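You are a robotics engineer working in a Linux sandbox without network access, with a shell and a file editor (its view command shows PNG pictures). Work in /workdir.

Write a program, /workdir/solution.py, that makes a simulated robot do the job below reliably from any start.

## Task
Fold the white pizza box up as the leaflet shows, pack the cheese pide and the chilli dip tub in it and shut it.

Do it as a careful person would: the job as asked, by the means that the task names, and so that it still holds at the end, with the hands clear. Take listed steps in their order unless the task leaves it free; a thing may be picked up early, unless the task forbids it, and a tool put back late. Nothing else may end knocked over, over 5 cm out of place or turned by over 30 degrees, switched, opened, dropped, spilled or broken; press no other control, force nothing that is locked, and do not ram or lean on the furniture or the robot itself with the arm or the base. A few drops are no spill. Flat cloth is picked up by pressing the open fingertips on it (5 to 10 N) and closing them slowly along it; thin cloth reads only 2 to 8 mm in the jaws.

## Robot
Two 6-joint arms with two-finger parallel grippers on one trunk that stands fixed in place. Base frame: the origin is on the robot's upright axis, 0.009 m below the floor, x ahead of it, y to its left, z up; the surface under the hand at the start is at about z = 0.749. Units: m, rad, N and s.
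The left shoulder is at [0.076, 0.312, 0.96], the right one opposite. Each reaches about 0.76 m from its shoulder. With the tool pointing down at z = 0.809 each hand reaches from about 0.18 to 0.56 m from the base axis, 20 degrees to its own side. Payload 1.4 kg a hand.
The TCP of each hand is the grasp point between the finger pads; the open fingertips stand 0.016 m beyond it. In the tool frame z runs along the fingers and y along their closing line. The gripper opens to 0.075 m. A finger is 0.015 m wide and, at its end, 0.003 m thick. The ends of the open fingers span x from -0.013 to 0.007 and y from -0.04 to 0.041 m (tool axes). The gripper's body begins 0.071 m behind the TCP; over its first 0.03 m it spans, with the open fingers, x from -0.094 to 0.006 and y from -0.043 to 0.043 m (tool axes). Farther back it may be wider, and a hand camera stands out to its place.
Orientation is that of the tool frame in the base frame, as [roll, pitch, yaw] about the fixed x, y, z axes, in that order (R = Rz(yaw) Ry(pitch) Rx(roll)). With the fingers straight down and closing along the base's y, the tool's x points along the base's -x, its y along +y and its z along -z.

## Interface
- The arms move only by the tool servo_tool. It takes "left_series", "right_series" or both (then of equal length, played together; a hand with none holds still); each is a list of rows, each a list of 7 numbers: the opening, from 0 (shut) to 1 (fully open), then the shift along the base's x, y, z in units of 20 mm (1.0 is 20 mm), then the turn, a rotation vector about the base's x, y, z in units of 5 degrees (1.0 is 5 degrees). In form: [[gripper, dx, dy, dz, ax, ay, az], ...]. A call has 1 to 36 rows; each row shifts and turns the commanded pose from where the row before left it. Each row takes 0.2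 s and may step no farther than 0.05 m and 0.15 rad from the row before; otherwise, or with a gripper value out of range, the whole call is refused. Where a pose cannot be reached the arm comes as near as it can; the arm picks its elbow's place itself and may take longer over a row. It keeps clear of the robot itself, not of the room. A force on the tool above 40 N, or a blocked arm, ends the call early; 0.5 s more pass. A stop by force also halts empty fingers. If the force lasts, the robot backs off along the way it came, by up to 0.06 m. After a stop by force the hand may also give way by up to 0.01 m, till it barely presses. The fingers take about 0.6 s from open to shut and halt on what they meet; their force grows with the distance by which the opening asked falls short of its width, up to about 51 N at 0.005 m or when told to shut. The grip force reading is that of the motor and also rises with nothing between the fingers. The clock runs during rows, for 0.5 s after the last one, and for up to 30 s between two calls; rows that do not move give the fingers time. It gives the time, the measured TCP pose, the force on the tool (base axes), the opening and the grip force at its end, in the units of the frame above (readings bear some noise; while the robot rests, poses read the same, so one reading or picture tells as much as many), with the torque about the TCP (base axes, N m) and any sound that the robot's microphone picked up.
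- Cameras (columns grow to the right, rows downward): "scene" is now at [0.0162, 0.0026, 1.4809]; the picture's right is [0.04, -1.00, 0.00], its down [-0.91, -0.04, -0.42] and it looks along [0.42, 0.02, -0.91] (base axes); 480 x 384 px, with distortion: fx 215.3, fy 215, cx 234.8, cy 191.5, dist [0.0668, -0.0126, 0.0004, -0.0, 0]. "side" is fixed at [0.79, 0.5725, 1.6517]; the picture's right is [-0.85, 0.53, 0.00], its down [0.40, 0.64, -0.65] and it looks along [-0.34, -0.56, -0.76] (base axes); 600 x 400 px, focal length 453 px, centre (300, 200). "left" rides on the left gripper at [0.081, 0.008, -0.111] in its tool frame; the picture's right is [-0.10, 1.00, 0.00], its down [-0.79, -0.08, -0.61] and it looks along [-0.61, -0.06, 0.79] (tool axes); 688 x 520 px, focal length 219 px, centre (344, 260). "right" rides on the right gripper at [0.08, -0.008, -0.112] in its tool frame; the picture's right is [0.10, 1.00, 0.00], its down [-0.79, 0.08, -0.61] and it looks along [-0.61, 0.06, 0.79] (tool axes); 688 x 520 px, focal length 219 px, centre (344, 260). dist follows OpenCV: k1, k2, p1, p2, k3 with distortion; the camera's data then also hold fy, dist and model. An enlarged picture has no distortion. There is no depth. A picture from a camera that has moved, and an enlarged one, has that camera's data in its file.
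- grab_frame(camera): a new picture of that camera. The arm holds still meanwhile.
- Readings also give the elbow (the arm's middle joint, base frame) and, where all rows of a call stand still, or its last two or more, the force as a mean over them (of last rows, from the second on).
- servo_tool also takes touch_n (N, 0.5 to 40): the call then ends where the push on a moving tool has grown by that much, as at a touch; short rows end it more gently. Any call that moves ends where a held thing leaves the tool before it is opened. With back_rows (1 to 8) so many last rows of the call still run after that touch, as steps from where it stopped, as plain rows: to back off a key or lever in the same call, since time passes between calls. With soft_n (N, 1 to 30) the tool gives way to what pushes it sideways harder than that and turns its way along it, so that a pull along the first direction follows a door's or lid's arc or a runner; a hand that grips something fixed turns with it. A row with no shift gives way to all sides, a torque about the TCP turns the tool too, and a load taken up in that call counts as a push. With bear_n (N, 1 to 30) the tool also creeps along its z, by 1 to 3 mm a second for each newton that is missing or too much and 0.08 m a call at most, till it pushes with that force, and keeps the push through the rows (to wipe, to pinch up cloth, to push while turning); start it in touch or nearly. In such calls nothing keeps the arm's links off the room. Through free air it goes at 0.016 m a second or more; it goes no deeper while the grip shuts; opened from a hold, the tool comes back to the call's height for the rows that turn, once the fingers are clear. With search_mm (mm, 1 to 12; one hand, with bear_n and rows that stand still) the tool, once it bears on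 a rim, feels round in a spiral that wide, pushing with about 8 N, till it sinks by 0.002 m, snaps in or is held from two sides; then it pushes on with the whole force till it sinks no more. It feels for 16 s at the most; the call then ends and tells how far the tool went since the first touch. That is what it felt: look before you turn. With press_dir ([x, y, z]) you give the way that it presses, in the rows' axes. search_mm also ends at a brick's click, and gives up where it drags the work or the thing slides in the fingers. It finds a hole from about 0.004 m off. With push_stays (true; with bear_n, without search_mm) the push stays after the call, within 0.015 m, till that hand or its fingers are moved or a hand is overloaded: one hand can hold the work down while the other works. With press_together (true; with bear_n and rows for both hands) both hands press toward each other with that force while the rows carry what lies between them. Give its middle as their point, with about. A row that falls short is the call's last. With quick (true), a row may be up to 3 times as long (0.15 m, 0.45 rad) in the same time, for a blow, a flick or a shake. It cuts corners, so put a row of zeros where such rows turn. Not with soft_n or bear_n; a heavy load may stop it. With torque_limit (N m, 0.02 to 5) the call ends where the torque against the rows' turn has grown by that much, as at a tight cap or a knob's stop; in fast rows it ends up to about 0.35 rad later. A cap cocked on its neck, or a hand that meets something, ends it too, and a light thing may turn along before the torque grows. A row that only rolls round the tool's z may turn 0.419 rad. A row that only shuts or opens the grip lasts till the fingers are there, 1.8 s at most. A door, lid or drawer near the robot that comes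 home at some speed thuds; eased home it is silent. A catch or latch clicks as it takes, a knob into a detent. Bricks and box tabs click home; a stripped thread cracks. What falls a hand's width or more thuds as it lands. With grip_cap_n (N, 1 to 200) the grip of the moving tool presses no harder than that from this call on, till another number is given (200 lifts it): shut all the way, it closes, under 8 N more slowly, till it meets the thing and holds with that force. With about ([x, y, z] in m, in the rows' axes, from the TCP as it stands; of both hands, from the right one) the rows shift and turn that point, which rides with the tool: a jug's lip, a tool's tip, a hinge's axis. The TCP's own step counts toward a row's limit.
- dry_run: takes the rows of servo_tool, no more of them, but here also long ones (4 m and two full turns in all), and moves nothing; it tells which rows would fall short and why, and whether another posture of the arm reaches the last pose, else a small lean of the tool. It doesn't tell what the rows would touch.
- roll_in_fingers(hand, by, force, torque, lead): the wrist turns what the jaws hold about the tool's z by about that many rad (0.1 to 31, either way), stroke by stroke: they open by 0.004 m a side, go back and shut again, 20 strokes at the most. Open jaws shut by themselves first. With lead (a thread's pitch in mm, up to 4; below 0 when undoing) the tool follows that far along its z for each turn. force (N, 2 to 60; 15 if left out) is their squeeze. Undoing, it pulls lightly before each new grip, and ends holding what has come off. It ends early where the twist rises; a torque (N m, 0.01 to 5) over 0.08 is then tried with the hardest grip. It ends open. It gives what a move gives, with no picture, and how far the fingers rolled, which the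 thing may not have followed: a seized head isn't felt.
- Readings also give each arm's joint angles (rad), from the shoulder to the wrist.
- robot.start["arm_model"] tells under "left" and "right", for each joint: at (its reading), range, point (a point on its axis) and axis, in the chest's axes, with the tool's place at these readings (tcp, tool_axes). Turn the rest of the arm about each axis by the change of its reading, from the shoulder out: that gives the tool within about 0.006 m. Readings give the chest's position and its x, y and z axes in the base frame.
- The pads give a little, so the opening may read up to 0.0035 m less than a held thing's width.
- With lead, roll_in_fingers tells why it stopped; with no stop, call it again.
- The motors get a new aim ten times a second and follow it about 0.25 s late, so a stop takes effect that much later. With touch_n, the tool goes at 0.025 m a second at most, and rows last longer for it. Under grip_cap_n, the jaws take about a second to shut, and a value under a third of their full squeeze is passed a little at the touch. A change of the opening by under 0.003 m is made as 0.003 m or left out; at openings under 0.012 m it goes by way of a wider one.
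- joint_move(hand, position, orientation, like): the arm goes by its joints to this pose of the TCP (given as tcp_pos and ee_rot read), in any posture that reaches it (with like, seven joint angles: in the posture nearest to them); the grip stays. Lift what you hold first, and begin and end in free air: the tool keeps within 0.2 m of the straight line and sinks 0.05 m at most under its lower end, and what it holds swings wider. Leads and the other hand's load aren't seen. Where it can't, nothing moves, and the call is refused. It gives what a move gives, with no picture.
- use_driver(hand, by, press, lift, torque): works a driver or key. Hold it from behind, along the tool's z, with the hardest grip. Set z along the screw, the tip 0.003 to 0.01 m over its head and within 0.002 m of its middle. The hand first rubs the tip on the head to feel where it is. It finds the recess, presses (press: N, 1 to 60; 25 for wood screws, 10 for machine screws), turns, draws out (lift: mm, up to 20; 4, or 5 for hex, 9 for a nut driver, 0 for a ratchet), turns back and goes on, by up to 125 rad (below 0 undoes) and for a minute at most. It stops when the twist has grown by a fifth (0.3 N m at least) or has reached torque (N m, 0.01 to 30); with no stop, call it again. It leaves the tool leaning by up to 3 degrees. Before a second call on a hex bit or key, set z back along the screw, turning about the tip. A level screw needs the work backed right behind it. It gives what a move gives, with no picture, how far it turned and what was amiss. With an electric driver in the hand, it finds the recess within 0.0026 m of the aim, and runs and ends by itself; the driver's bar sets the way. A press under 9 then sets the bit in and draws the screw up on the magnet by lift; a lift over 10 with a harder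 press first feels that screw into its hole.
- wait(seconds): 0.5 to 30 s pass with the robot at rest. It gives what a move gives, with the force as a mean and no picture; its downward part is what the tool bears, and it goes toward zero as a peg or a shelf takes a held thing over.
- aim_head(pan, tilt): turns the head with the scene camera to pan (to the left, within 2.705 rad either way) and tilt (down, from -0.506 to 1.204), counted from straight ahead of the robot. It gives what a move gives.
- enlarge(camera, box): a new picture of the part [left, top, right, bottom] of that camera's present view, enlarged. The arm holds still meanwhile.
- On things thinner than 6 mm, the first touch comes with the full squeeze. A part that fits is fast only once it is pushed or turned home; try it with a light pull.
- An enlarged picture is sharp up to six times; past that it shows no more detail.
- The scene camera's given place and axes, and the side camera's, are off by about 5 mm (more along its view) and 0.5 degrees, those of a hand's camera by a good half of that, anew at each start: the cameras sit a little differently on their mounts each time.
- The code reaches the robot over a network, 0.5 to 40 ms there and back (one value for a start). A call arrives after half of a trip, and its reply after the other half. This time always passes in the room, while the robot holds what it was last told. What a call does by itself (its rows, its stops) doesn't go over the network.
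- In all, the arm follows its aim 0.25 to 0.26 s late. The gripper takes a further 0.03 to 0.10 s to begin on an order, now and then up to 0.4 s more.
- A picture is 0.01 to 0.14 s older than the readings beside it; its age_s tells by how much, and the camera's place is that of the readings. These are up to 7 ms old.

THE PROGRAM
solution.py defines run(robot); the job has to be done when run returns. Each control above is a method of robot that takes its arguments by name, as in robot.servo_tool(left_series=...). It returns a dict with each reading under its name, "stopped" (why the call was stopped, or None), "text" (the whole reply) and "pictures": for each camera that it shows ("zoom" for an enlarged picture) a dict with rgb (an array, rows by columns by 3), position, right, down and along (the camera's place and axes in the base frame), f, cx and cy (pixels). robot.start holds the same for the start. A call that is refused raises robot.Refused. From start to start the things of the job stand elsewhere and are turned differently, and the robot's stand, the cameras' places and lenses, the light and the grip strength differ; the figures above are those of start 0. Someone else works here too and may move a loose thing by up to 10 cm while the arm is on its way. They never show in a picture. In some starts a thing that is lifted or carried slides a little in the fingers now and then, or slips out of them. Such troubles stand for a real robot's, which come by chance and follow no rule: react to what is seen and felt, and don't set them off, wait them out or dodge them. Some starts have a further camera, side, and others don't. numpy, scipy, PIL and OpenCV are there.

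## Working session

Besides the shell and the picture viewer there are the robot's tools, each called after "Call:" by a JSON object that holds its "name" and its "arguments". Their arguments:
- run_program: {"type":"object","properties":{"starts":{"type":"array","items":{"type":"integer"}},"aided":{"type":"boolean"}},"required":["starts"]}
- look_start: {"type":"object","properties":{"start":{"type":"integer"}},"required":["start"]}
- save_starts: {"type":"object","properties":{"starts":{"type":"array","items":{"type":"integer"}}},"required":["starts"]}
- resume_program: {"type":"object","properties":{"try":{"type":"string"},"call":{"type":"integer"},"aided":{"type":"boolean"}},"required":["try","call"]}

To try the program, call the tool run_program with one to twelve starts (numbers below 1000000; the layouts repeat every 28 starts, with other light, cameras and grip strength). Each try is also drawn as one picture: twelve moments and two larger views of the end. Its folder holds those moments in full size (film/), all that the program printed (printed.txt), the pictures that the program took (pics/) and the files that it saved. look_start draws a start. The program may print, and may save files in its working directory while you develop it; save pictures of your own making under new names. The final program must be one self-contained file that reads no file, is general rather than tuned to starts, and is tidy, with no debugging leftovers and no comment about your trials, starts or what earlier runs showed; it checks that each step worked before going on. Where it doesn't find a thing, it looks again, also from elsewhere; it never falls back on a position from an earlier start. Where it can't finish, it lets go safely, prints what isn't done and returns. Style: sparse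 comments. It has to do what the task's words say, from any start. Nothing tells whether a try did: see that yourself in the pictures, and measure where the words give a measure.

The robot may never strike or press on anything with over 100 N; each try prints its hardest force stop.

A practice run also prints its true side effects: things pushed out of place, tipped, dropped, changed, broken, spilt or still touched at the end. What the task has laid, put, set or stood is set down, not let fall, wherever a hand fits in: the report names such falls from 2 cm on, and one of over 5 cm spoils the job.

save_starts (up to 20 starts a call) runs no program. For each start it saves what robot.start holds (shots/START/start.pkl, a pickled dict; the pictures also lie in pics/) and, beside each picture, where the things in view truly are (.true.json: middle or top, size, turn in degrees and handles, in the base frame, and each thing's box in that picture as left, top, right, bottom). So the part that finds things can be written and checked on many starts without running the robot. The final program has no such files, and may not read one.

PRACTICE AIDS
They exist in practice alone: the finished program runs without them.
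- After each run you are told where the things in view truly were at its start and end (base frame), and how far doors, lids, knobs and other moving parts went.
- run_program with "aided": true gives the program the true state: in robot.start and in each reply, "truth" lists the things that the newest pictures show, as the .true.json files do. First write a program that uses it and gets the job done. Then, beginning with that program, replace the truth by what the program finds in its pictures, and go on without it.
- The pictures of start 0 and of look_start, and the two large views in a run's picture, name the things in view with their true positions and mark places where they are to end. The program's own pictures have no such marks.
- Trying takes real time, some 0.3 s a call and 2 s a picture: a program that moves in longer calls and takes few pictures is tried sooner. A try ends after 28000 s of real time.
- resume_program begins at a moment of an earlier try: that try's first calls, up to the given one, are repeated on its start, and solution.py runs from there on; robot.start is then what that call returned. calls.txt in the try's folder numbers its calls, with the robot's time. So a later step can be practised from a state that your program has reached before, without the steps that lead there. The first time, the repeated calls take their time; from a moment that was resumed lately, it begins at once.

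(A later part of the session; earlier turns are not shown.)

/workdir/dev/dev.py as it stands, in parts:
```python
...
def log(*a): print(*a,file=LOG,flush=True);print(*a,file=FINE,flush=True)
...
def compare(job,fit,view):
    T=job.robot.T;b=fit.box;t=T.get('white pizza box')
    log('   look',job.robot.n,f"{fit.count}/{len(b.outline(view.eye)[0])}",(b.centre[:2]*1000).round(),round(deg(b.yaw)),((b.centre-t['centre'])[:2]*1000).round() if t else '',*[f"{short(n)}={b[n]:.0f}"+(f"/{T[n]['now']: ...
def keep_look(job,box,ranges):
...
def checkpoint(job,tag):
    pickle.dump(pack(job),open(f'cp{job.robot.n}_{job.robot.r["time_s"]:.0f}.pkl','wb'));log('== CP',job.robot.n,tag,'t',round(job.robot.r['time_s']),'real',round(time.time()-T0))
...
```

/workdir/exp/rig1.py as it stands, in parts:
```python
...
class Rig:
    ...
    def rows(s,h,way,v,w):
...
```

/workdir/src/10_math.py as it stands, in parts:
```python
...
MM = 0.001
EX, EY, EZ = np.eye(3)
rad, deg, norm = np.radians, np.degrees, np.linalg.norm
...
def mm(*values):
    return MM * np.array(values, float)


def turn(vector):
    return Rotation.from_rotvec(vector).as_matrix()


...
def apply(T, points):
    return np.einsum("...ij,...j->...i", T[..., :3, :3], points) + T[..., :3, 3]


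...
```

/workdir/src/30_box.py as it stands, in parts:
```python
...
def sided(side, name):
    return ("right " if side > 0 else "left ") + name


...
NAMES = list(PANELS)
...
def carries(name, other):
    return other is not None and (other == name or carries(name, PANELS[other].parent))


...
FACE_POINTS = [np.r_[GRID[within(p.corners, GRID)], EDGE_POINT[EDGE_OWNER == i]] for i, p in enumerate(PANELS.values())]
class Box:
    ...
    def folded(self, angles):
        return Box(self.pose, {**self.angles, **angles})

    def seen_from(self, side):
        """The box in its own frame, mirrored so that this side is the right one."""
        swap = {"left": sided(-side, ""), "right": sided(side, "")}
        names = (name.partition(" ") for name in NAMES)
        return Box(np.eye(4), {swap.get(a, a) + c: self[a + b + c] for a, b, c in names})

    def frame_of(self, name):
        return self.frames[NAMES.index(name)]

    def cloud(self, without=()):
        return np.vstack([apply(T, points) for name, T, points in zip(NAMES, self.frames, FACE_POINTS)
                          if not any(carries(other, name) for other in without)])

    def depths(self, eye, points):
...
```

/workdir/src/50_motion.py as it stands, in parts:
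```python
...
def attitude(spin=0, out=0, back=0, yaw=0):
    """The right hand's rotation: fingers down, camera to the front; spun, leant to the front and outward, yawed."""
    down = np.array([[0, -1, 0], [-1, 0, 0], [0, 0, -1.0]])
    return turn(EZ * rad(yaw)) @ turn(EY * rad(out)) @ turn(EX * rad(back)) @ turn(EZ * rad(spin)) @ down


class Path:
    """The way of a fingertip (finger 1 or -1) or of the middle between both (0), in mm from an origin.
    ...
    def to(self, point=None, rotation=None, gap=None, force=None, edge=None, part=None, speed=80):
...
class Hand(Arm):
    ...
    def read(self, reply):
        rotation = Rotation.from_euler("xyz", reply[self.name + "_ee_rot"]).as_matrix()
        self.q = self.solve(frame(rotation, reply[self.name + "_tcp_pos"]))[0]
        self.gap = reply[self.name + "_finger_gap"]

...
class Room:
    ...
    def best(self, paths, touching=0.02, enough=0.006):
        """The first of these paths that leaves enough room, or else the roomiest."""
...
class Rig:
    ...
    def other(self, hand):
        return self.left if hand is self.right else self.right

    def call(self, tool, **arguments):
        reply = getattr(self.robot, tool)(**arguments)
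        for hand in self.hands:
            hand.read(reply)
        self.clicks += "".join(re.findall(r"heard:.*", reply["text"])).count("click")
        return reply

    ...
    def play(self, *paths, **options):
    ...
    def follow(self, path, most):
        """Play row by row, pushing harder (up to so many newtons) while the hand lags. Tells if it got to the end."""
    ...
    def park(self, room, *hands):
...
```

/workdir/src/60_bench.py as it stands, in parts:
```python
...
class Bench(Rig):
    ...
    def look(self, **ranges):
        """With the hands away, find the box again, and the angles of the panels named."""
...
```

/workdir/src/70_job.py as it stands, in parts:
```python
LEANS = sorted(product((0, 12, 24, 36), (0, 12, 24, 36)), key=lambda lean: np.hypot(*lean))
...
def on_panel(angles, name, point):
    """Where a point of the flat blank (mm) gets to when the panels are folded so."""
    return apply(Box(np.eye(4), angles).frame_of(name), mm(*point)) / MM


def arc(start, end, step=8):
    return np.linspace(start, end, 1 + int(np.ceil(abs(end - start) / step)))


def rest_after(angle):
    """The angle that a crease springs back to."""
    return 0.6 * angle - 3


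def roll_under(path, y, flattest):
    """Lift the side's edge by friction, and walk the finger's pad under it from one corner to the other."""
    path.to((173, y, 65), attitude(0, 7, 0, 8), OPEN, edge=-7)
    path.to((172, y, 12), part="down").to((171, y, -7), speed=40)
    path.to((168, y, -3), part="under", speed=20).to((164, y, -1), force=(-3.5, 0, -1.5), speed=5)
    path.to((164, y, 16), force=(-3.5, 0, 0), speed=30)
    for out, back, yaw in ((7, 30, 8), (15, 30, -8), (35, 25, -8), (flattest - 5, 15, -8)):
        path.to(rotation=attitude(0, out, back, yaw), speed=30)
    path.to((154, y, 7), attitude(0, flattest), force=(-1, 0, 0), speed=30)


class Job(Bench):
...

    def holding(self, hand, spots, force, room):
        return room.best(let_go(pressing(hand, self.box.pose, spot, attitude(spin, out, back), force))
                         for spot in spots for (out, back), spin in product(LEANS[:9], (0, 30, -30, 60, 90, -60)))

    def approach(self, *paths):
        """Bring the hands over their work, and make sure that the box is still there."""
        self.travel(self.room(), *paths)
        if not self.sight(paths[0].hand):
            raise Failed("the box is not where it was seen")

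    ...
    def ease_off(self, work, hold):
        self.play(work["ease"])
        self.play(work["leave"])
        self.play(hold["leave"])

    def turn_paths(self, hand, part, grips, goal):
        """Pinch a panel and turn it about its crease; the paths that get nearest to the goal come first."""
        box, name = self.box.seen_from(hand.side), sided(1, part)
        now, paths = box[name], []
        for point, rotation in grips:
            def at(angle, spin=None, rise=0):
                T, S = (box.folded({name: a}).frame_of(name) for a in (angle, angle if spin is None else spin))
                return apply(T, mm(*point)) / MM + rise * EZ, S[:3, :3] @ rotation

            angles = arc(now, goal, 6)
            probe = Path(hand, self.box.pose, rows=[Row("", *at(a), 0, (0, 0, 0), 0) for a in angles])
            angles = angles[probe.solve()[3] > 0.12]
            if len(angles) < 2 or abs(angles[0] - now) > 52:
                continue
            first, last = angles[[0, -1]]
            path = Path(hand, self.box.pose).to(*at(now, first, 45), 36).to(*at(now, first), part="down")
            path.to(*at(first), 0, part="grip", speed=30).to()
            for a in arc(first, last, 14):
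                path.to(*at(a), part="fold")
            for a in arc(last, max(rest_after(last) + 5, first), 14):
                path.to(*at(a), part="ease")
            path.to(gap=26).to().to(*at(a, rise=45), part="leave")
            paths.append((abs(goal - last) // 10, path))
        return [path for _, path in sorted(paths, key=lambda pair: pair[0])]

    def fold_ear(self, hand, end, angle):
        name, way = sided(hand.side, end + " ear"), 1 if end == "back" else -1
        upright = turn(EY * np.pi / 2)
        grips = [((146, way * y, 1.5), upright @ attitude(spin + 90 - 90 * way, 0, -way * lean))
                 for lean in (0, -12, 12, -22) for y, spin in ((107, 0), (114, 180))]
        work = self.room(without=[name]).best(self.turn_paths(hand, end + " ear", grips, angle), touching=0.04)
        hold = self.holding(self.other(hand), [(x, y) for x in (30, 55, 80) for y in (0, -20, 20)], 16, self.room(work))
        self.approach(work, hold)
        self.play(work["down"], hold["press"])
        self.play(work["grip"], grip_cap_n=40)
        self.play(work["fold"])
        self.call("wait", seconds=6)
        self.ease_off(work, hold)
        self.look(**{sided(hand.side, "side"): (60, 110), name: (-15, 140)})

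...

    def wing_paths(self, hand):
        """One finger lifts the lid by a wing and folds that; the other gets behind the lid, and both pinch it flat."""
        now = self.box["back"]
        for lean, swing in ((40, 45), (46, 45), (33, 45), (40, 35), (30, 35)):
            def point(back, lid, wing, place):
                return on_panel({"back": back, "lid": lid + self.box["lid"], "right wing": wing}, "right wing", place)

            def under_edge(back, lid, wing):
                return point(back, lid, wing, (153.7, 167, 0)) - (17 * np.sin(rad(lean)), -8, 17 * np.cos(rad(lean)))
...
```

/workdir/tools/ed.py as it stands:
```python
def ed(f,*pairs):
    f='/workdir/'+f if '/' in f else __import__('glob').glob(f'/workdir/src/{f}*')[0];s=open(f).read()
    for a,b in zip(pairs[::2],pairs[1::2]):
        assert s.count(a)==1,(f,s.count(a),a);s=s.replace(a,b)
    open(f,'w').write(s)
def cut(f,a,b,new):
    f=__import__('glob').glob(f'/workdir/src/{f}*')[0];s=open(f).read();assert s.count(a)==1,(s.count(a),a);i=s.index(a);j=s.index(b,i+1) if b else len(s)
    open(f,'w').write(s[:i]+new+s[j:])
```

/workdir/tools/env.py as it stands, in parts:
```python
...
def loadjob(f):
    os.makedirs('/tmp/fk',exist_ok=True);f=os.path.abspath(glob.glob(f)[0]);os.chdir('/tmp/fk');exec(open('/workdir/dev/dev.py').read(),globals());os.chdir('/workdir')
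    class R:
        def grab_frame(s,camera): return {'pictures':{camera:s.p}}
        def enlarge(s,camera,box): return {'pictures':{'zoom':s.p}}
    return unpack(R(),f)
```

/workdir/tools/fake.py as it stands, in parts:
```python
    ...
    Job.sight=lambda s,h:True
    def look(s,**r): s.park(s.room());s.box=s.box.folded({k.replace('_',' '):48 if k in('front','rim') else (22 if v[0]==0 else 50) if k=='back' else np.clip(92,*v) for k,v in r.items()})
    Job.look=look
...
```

View /workdir/pics/m0.png

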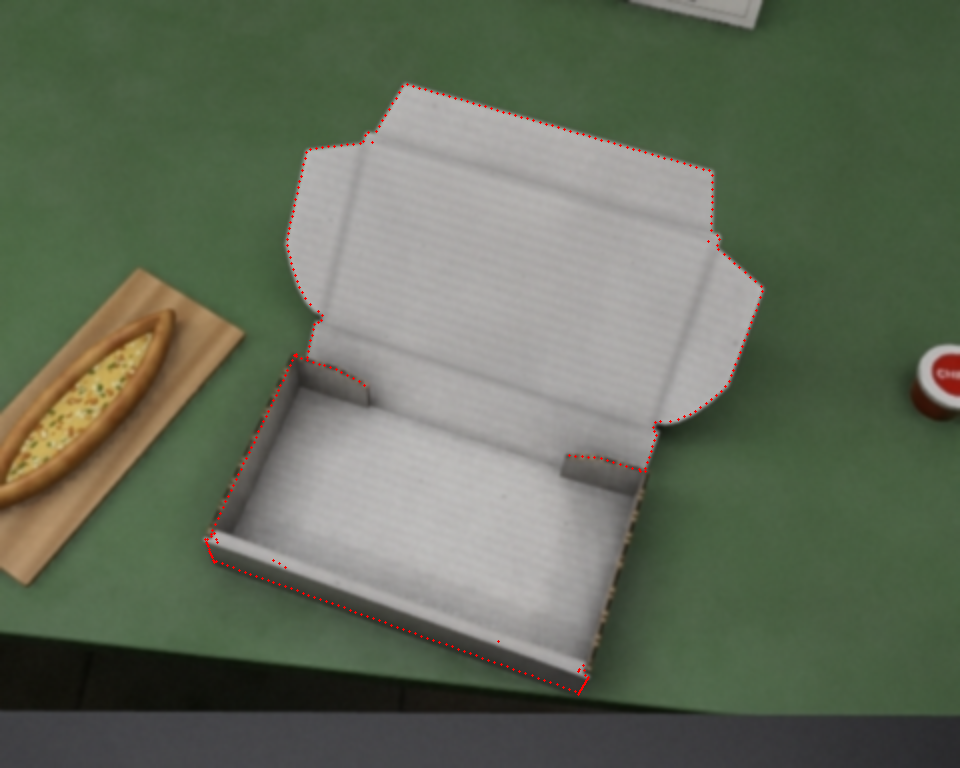

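```bash
cd /workdir && python3 - <<'E'
exec(open('tools/ed.py').read())
ed('dev/dev.py',"""(f"/{T[n]['now']:.0f}" if n in T else '')""","""(f"/{T[n]['now']:.0f}"+'?'*(n not in job.robot.fresh) if n in T else '')""")
ed('70','def turn_paths(self, hand, part, grips, goal):','def turn_paths(self, hand, name, grips, goal, gap):',
'''        box, name = self.box.seen_from(hand.side), sided(1, part)
''','''        box = self.box.seen_from(hand.side)
''','return apply(T, mm(*point)) / MM + rise * EZ, S[:3, :3] @ rotation','return apply(T, mm(*point)) / MM - rise * S[:3, :3] @ rotation[:, 2], S[:3, :3] @ rotation',
'.to(*at(now, first, 45), 36)','.to(*at(now, first, 45), gap)','self.turn_paths(hand, end + " ear", grips, angle)','self.turn_paths(hand, sided(1, end + " ear"), grips, angle, 36)',
'''def roll_under(''','''def in_plane(slant, camera):
    """A hand that lies in the flat blank's plane, from the lid's end (slant 0) or its right (90); camera 1 toward the base."""
    return turn(-EZ * rad(slant)) @ np.array([[camera, 0, 0], [0, 0, -1], [0, camera, 0.0]])


def roll_under(''')
cut('70','    def wing_paths(self, hand):',None,'''    def lift_paths(self, hand):
        """A finger gets under a wing's edge and lifts the lid by it."""
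        now = self.box["back"]
        for y, lean, yaw in product((190, 170), (40, 46, 33), (0, -15)):
            def under(back):
                edge = on_panel({"back": back}, "right wing", (153.7, y, 0))
                return edge - (17 * np.sin(rad(lean)), -8, 17 * np.cos(rad(lean)))

            first, last = under(now - 3), under(38)
            path = Path(hand, self.box.pose).to(first + (35, 0, 50), attitude(-90, lean, 0, yaw), 0, edge=6)
            path.to(first + (28, 0, 0), part="down").to(first, speed=40)
            for back in arc(now, 95):
                path.to(under(back), force=2 * turn(EX * rad(back))[:, 2] - EX, part="fold", speed=60)
            for back in arc(95, 38):
                path.to(under(back), force=(back - 38) / 40 * turn(EX * rad(back))[:, 2], part="ease")
            yield path.to(last + (35, 0, 0), part="leave").to(last + (45, 0, 40))

    def steadying(self, work, force, **angles):
        """The other hand's way to hold the box down, clear of the working hand and of panels at these angles."""
        room = self.room(work, extra=[self.box.folded(angles).cloud()])
        return self.holding(self.other(work.hand), [(x, y) for x in (10, 40, 70) for y in (0, -25)], force, room)

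    def lift_back(self):
        work = self.room(without=["back"]).best(p for pair in zip(*map(self.lift_paths, self.hands[::-1])) for p in pair)
        hold = self.steadying(work, 18, back=100)
        self.approach(hold, work)
        self.play(work["down"], hold["press"])
        self.play(work["fold"])
        self.call("wait", seconds=10)
        self.ease_off(work, hold)
        self.look(back=(10, 80))

    def fold_tab(self, hands, part, grips, angle):
        """Fold a wing or the flap in."""
        name = "flap" if part == "flap" else sided(hands[0].side, "wing")
        paths = [path for hand in hands for path in self.turn_paths(hand, part, grips, angle, 52)]
        work = self.room(without=[name]).best(paths, touching=0.03)
        log("   turn", work.hand.name, len(work["fold"].rows), work["grip"].rows[0].rotation[:, 2], work["fold"].rows[-1].rotation[:, 2])  #dev
        hold = self.steadying(work, 16)
        self.approach(hold, work)
        self.play(work["down"], hold["press"])
        self.play(work["grip"], grip_cap_n=45)
        self.play(work["fold"])
        self.call("wait", seconds=3)
        self.ease_off(work, hold)
        self.box = self.box.folded({name: rest_after(angle)})
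        self.look(back=(30, 70), **{name: (0, 110)})

    def fold_wing(self, hand):
        grips = [((138, y, 1.5), in_plane(slant, 1)) for slant in (65, 80, 50, 95) for y in (195, 175)]
        self.fold_tab([hand], "right wing", grips, 128)

    def fold_flap(self, angle):
        grips = [((x, 268, 1.5), in_plane(slant, camera)) for x in (60, 20, -20, 85) for slant in (30, 45, 15, 0) for camera in (1, -1)]
        self.fold_tab(self.hands[::-1], "flap", grips, angle)

    def pinch_paths(self, hand):
        """One finger pushes a wing over while the other passes behind the lid; then both pinch it flat."""
        box = self.box.seen_from(hand.side)
        for steeper, y, slant, camera in product((0, 12, 24), (190, 175), (55, 68, 42), (1, -1)):
            def at(x, height, lift=0):
                return apply(box.folded({"back": box["back"] + lift}).frame_of("lid"), mm(x, y, height)) / MM

            rotation = turn(EX * rad(steeper + box["back"] + box["lid"])) @ in_plane(slant, camera)
            path = Path(hand, self.box.pose, finger=-camera).to(at(165, 22) + 25 * EZ, rotation, 38, edge=-1 - 7 * camera)
            path.to(at(137, 22), part="down")
            for x in arc(128, 107, 5):
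                path.to(at(x, 22), force=(-np.interp(x, (110, 130), (4.5, 1)), 0, 0), part="fold")
            path.to(gap=24, part="squeeze").to(at(100, 14, steeper / 2), gap=15, speed=20)
            path.to(at(97, 7, steeper), gap=0, force=(-1, 0, 0), speed=20).to().to()
            path.to(at(100, 52), gap=60, force=(0, 0, 0), part="ease", speed=40).to()
            yield path.to(at(145, 52), part="leave").to(at(165, 52) + 25 * EZ)

    def pinch_wing(self, hand):
        name = sided(hand.side, "wing")
        work = self.room(without=["back"]).best(self.pinch_paths(hand))
        hold = self.steadying(work, 22)
        self.approach(hold, work)
        self.play(work["down"], hold["press"])
        self.follow(work["fold"], 9)
        self.play(work["squeeze"], grip_cap_n=30)
        self.call("wait", seconds=10)
        self.ease_off(work, hold)
        self.look(back=(30, 70), **{name: (30, 130)})
''')
E
tools/build <<'E'
def script(job,resumed):
    job.lift_back()
    checkpoint(job,'lifted')
    job.fold_wing(job.right)
    job.pinch_wing(job.right)
    checkpoint(job,'wing')
    job.fold_wing(job.left)
    job.pinch_wing(job.left)
    checkpoint(job,'wings')
    job.fold_flap(105)
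    checkpoint(job,'flap')
E
sed -i 's/plan|why/plan|turn|why/' tools/fk; tools/fk 25 runs/038_start25/cp358*
```

```text
 plan right 13 #0 plan left 13 #28 == CP 366 lifted t 20 real 0 plan right 5 #6 turn right 17 [-0.95 0.285 -0.125] [ 0.613 0.657 -0.438] plan left 7 #158 plan right 10 #13 plan left 17 #0 == CP 389 wing t 63 real 2 plan left 2 #5 turn left 17 [-0.865 -0.063 -0.498] [ 0.402 0.35 -0.846] plan right 13 #23 plan left 6 #27 plan right 17 #0 == CP 412 wings t 106 real 3 plan right 6 #0 turn right 11 [-0.5 -0.075 -0.863] [-0.5 0.785 -0.366] plan left 11 #17 == CP 422 flap t 131 real 4 
```

Call:
{"name": "resume_program", "arguments": {"try": "038_start25", "call": 358, "aided": true}}

```text
start 25: the program ran to its end; ended at 871 s after 56 calls; force stops 0; side effects: none; picture: runs/039_start25/film.png
truly, at the start (base frame, m): white pizza box middle [0.47, -0.112, 0.747], turned -96.0 degrees; cheese pide middle [0.39, 0.215, 0.763], turned -36.0 degrees; white pizza box inside top [0.471, -0.112, 0.749], turned -96.0 degrees; chilli dip tub middle [0.371, -0.325, 0.762], turned -95.0 degrees; white pizza box right front ear middle [0.359, -0.246, 0.747], turned to -0.0 degrees (shut 90.0, open 0.0); white pizza box left front ear middle [0.388, 0.041, 0.747], turned to -0.0 degrees (shut 90.0, open 0.0); white pizza box inner wall middle [0.325, -0.097, 0.747], turned to 0.0 degrees (shut 90.0, open 0.0); white pizza box right side middle [0.455, -0.256, 0.747], turned to 0.0 degrees (shut 90.0, open 0.0); white pizza box wall top middle [0.35, -0.1, 0.747], turned to -0.0 degrees (shut 90.0, open 0.0); white pizza box front wall middle [0.376, -0.103, 0.747], turned to -0.0 degrees (shut 90.0, open 0.0); white pizza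 box left side middle [0.484, 0.031, 0.747], turned to 0.0 degrees (shut 90.0, open 0.0); pide board middle [0.39, 0.215, 0.749], turned -124.0 degrees; white pizza box right back ear middle [0.548, -0.265, 0.747], turned to 0.0 degrees (shut 90.0, open 0.0); white pizza box back wall middle [0.563, -0.122, 0.747], turned to -0.0 degrees (shut 90.0, open 0.0); white pizza box left back ear middle [0.578, 0.021, 0.747], turned to 0.0 degrees (shut 90.0, open 0.0); white pizza box right lid wing middle [0.641, -0.265, 0.747], turned to 0.0 degrees (shut 90.0, open 0.0)
truly, at the end (base frame, m): white pizza box middle [0.337, -0.034, 0.747], turned -95.0 degrees; cheese pide middle [0.39, 0.215, 0.763], turned -36.0 degrees; white pizza box inside top [0.339, -0.035, 0.749], turned -95.0 degrees; chilli dip tub middle [0.41, -0.376, 0.762], turned -96.0 degrees; pide board middle [0.39, 0.215, 0.749], turned -124.0 degrees; white pizza box right side middle [0.328, -0.156, 0.77], turned to 90.1 degrees (shut 90.0, open 0.0); white pizza box right front ear middle [0.262, -0.122, 0.77], turned to 89.6 degrees (shut 90.0, open 0.0); white pizza box right lid wing middle [0.474, -0.168, 0.835], turned to 71.9 degrees (shut 90.0, open 0.0)
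truly, parts that move: white pizza box right front ear turns from 90 (shut) to 0 (open) degrees: -0 at the start, -0 to 113.5 on the way, 89.6 at the end; white pizza box left front ear turns from 90 (shut) to 0 (open) degrees: -0 at the start, -0 to 103.1 on the way, 89.6 at the end; white pizza box inner wall turns from 90 (shut) to 0 (open) degrees: 0 at the start, 0 to 109.3 on the way, 90.7 at the end; white pizza box right side turns from 90 (shut) to 0 (open) degrees: 0 at the start, 0 to 90.4 on the way, 90.1 at the end; white pizza box wall top turns from 90 (shut) to 0 (open) degrees: -0 at the start, -0 to 97.5 on the way, 88.4 at the end; white pizza box front wall turns from 90 (shut) to 0 (open) degrees: -0 at the start, -0 to 91.5 on the way, 89.3 at the end; white pizza box left side turns from 90 (shut) to 0 (open) degrees: 0 at the start, 0 to 91.5 on the way, 89.1 at the end; white pizza box right back ear turns from 90 (shut) to 0 (open) degrees: 0 at the start, 0 to 92.6 on the way, 92.1 at the end
```

```bash
cd /workdir && tools/fine 'turn|sight' | sed -E 's/ front=9.*inner=[0-9/?]*//; s/ RS=[0-9/?]* RF=[0-9/?]* RB=[0-9/?]*//; s/ LS=[0-9/?]* LF=[0-9/?]* LB=[0-9/?]*//'
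```

```text
resume /workdir/runs/038_start25/cp358_725.pkl
 r.down (144 191 19) e(1 -2 -5) F(0 0 0) l.press (5 3 6) e(-5 3 3) F(0 0 -18) 
 r.fold (141 68 107) e(-1 -3 0) F(-1 -2 -1) back=88 lid=8 RW=5
 r.ease (144 174 62) e(1 0 1) F(-1 0 -1) back=44 lid=0 RW=2
 r.leave (186 172 97) e(-2 -2 -3) F(1 0 0) 
 l.leave (11 1 64) e(1 1 -6) F(0 -1 2) 
 look 369 310/365 [335. -40.] -96 [-1. -1.] back=45/44?
== CP 369 lifted t 763 real 184
 r.down (139 161 93) e(1 2 3) F(0 0 0) l.press (36 1 4) e(-4 1 1) F(1 -1 -15) 
 r.grip (138 153 92) e(1 -1 -2) F(-1 1 0) g2 RW=17
 r.fold (104 145 99) e(-1 -2 -1) F(0 1 1) g2 RW=127
 r.ease (121 144 102) e(0 0 -1) F(0 -1 1) back=41 RW=72
 r.leave (130 111 131) e(0 1 0) F(0 -1 1) 
 l.leave (39 -2 64) e(-1 -2 -6) F(2 -2 4) 
 look 381 319/366 [335. -40.] -96 [-2. -1.] back=42/41? RW=72/72
 r.down (138 146 98) e(1 0 1) F(-1 1 0) l.press (5 2 5) e(-5 2 2) F(0 0 -23) 
 0 r.fold (126 145 96) e(-2 -1 -1) F(-1 1 0) 
 1 r.fold (124 144 93) e(0 -1 -3) F(-1 0 0) back=43
 2 r.fold (119 144 92) e(-1 -1 -4) F(-1 0 1) back=51
 3 r.fold (116 145 93) e(0 0 -4) F(-3 0 0) back=52
 4 r.fold (116 146 92) e(4 1 -4) F(-5 0 0) back=52
 4 r.fold (115 146 92) e(4 1 -4) F(-6 0 0) back=52
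 4 r.fold (113 146 93) e(2 1 -4) F(-7 0 0) back=52
 4 r.fold (110 146 95) e(-1 0 -2) F(-7 1 0) back=54 box+[2 2 0 1 0]
 5 r.fold (108 148 94) e(1 2 -2) F(-7 0 0) back=53 box+[2 2 0 2 0]
 5 r.fold (108 146 95) e(1 1 -1) F(-8 0 0) back=54 box+[3 3 0 2 0]
 r.fold (108 146 95) e(1 1 -1) F(-8 0 0) back=54 box+[3 3 0 2 0]
 r.squeeze (108 122 108) e(11 8 -4) F(-6 -1 -1) back=67
 !! 398 the left forearm leant on something, up to 4 N
 r.ease (108 127 114) e(8 2 -5) F(-3 0 0) box+[-2 2 0 -1 0]
 r.leave (164 125 141) e(-1 0 -2) F(1 0 0) back=43
 l.leave (12 -1 63) e(2 -1 -7) F(0 0 2) 
 look 402 307/366 [336. -35.] -95 [-1. -1.] back=44/43? RW=72/72
== CP 402 wing t 839 real 275
 l.down (138 160 83) e(0 0 -5) F(0 0 0) r.press (6 1 4) e(-4 1 1) F(0 0 -16) 
 l.grip (136 153 90) e(0 -1 -4) F(0 1 0) g2 LW=23
 l.fold (108 145 100) e(-2 -1 -1) F(0 0 0) g2 LW=109
 l.ease (124 147 98) e(-1 1 -3) F(0 0 1) LW=61
 l.leave (140 134 135) e(-1 0 -7) F(1 -1 2) 
 r.leave (12 -2 66) e(2 -2 -4) F(1 0 2) 
 look 414 306/367 [336. -35.] -95 [-1. -1.] back=42/41? RW=72/72 LW=62/61?
 why 0 left reach -1.37 start [ 0.12 1.51 0.24 2.19 0.61 -1.51]
 why 7 left reach -0.65 leave [0.02 1.59 0.24 2.19 0.68 1.52] things -9 fold h76
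 why 14 left reach -0.6 start [ 0.07 1.5 0.24 2.05 0.41 -1.58]
 why 21 left reach -0.17 leave [-0. 1.3 0.92 1.7 0.46 1.42] things -10 squeeze h99 table 1 down h76
 why 28 left reach -0.56 down [ 0.2 1.37 0.24 1.84 0.81 -1.4 ]
 why 35 left reach -0.1 leave [0.06 1.19 0.74 1.64 0.87 1.56]
ERROR Failed('no way for the hand within reach') [('pinch_wing', 1450), ('best', 697)]
```

```bash
cd /workdir && grep -n "def " src/70_job.py | tail -14 && python3 - <<'E'
exec(open('tools/ed.py').read())
ed('30','''    def cloud(self, without=()):
        return np.vstack([apply(T, points) for name, T, points in zip(NAMES, self.frames, FACE_POINTS)
                          if not any(carries(other, name) for other in without)])
''','''    def face(self, name):
        return apply(self.frame_of(name), FACE_POINTS[NAMES.index(name)])

    def cloud(self, without=()):
        return np.vstack([self.face(name) for name in NAMES if not any(carries(other, name) for other in without)])
''')
ed('70','def turn_paths(self, hand, name, grips, goal, gap):','def turn_paths(self, hand, side, name, grips, goal, gap, skew=0):',
'''        box = self.box.seen_from(hand.side)
        now, paths''','''        box = self.box.seen_from(side)
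        now, paths''','angles = arc(now, goal, 6)','angles = arc(now + skew, goal, 6)',
'probe = Path(hand, self.box.pose, rows=','probe = Path(hand, self.box.pose, side=side, rows=',
'path = Path(hand, self.box.pose).to(*at(now, first, 45), gap)','path = Path(hand, self.box.pose, side=side).to(*at(now, first, 45), gap)',
'max(rest_after(last) + 5, first), 14)','max(rest_after(last) + 5, first), 14)',
'path.to(gap=26).to().to(*at(a, rise=45), part="leave")','path.to(*at(min(a, rest_after(last) + 8), a), gap - 10, speed=30).to()\n            path.to(*at(min(a, rest_after(last) + 8), a, 45), part="leave")',
'self.turn_paths(hand, sided(1, end + " ear")','self.turn_paths(hand, hand.side, sided(1, end + " ear")',
'for (out, back), spin in product(LEANS[:9], (0, 30, -30, 60, 90, -60)))','for (out, back), spin in product(leans, (0, 30, -30, 60, 90, -60)))',
'def holding(self, hand, spots, force, room):','def holding(self, hand, spots, force, room, leans=LEANS[:9]):')
cut('70','    def lift_paths(self, hand):',None,'''    def lift_paths(self, hand, angle):
        """A finger gets under a wing's edge, lifts the lid by it, and bends it on over the upright back wall."""
        now = self.box["back"] + self.box["lid"]
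        for y, lean, yaw in product((215, 200, 185), (40, 46, 33), (0, -15)):
            def under(slope, lid):
                edge = on_panel({"back": slope - lid, "lid": lid}, "right wing", (153.7, y, 0))
                depth = np.interp(slope, (90, 125), (17, 4))
                return edge - (17 * np.sin(rad(lean)) + 17 - depth, -depth / 2, depth * np.cos(rad(lean)))

            rest = rest_after(angle)
            first, last = under(now - 3, self.box["lid"]), under(36 + rest, rest)
            path = Path(hand, self.box.pose).to(first + (35, 0, 50), attitude(-90, lean, 0, yaw), 0, edge=6)
            path.to(first + (28, 0, 0), part="down").to(first, speed=40)
            for slope in arc(now, 91 + angle):
                force = 2 * turn(EX * rad(slope))[:, 2] - EX * (slope < 90)
                path.to(under(slope, max(slope - 91, self.box["lid"])), force=force, part="fold", speed=70)
            for t in np.linspace(0.9, 0, 10):
                slope = 36 + rest + t * (55 + angle - rest)
                path.to(under(slope, rest + t * (angle - rest)), force=t * turn(EX * rad(slope))[:, 2], part="ease")
            yield path.to(last + (35, 0, 0), part="leave").to(last + (45, 0, 40))

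    def lift_back(self, angle):
        paths = (self.lift_paths(hand, angle) for hand in self.hands[::-1])
        work = self.room(without=["back"]).best(path for pair in zip(*paths) for path in pair)
        room = self.room(work, extra=[self.box.folded({"back": 91, "lid": lid}).cloud() for lid in arc(0, angle + 3)])
        hold = self.holding(self.other(work.hand), [(x, y) for y in (0, 15) for x in (10, 40, 70)], 18, room,
                            [(out, back) for back in (30, 38) for out in (0, 15, 30)])
        self.approach(hold, work)
        self.play(work["down"], hold["press"])
        self.play(work["fold"])
        self.call("wait", seconds=10)
        self.ease_off(work, hold)
        self.box = self.box.folded({"lid": rest_after(angle)})
        self.look(back=(10, 70), lid=(0, 50))

    def turn_in(self, name, paths, angle, seconds):
        """Fold a wing or the flap with one of these paths while the other hand holds the box down."""
        others = [self.box.face(other) for other in ("left wing", "right wing") if other != name]
        work = self.room(without=["lid"], extra=others).best(paths, touching=0.03)
        log("   turn", work.hand.name, work["grip"].rows[0].rotation[:, 2], work["fold"].rows[-1].rotation[:, 2])  #dev
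        hold = self.holding(self.other(work.hand), [(x, y) for x in (40, 70, 95) for y in (0, -30)], 16, self.room(work))
        self.approach(hold, work)
        self.play(work["down"], hold["press"])
        self.play(work["grip"], grip_cap_n=45)
        self.play(work["fold"])
        self.call("wait", seconds=seconds)
        self.ease_off(work, hold)
        self.box = self.box.folded({name: rest_after(angle)})
        self.look(back=(25, 70), lid=(0, 50), **{name: (0, 110)})

    def fold_wing(self, hand, side, angle, seconds):
        grips = [((140, y, 1.5), in_plane(slant, 1)) for slant in ((65, 50, 80, 35) if side == hand.side else (80, 70, 90, 60))
                 for y in (205, 185)]
        self.turn_in(sided(side, "wing"), self.turn_paths(hand, side, "right wing", grips, angle, 48, 32), angle, seconds)

    def fold_flap(self, angle):
        grips = [((x, 268, 1.5), in_plane(slant, 1)) for x in (60, 20, -20, 85) for slant in (30, 45, 15)]
        paths = [path for hand in self.hands[::-1] for path in self.turn_paths(hand, hand.side, "flap", grips, angle, 48, 25)]
        self.turn_in("flap", paths, angle, 1)
''')
E
tools/build <<'E'
def script(job,resumed):
    job.lift_back(45)
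    checkpoint(job,'lifted')
    for h in job.hands[::-1]:
        job.fold_wing(h,h.side,125,1)
        job.fold_wing(job.other(h),h.side,159,12)
        checkpoint(job,'wing')
    job.fold_flap(115)
    checkpoint(job,'flap')
E
python3 - <<'E'
s=open('/workdir/tools/fake.py').read()
i=s.index("    def look(s,**r)");j=s.index("\n",i)
s=s[:i]+"    def look(s,**r): s.park(s.room());s.box=s.box.folded({k.replace('_',' '):(48 if v[0]==0 else 90) if k=='front' else (22 if v[0]==0 else 45) if k=='back' else s.box[k] if k[-4:] in('lid','wing','flap') else np.clip(92,*v) for k,v in r.items()})"+s[j:]
open('/workdir/tools/fake.py','w').write(s)
E
tools/fk 25 runs/038_start25/cp358*
```

```text
373:        def path(spin, out):
380:    def seat_tabs(self, hand, force):
387:    def shift_paths(self, hand, goal):
396:    def shift_box(self):
417:    def lift_paths(self, hand):
421:            def under(back):
434:    def steadying(self, work, force, **angles):
439:    def lift_back(self):
449:    def fold_tab(self, hands, part, grips, angle):
465:    def fold_wing(self, hand):
469:    def fold_flap(self, angle):
473:    def pinch_paths(self, hand):
477:            def at(x, height, lift=0):
490:    def pinch_wing(self, hand):
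 plan right 20 #0
 why 0 left things -29 press h126
 why 37 left things -31 press h148
 why 74 left things -30 press h126
 why 111 left things -30 leave h148
 why 148 left things -29 press h148
 why 185 left things -31 leave h148 ERROR Failed('no way for the hand within reach') [('lift_back', 1403), ('holding', 1131), ('best', 699)] 
```

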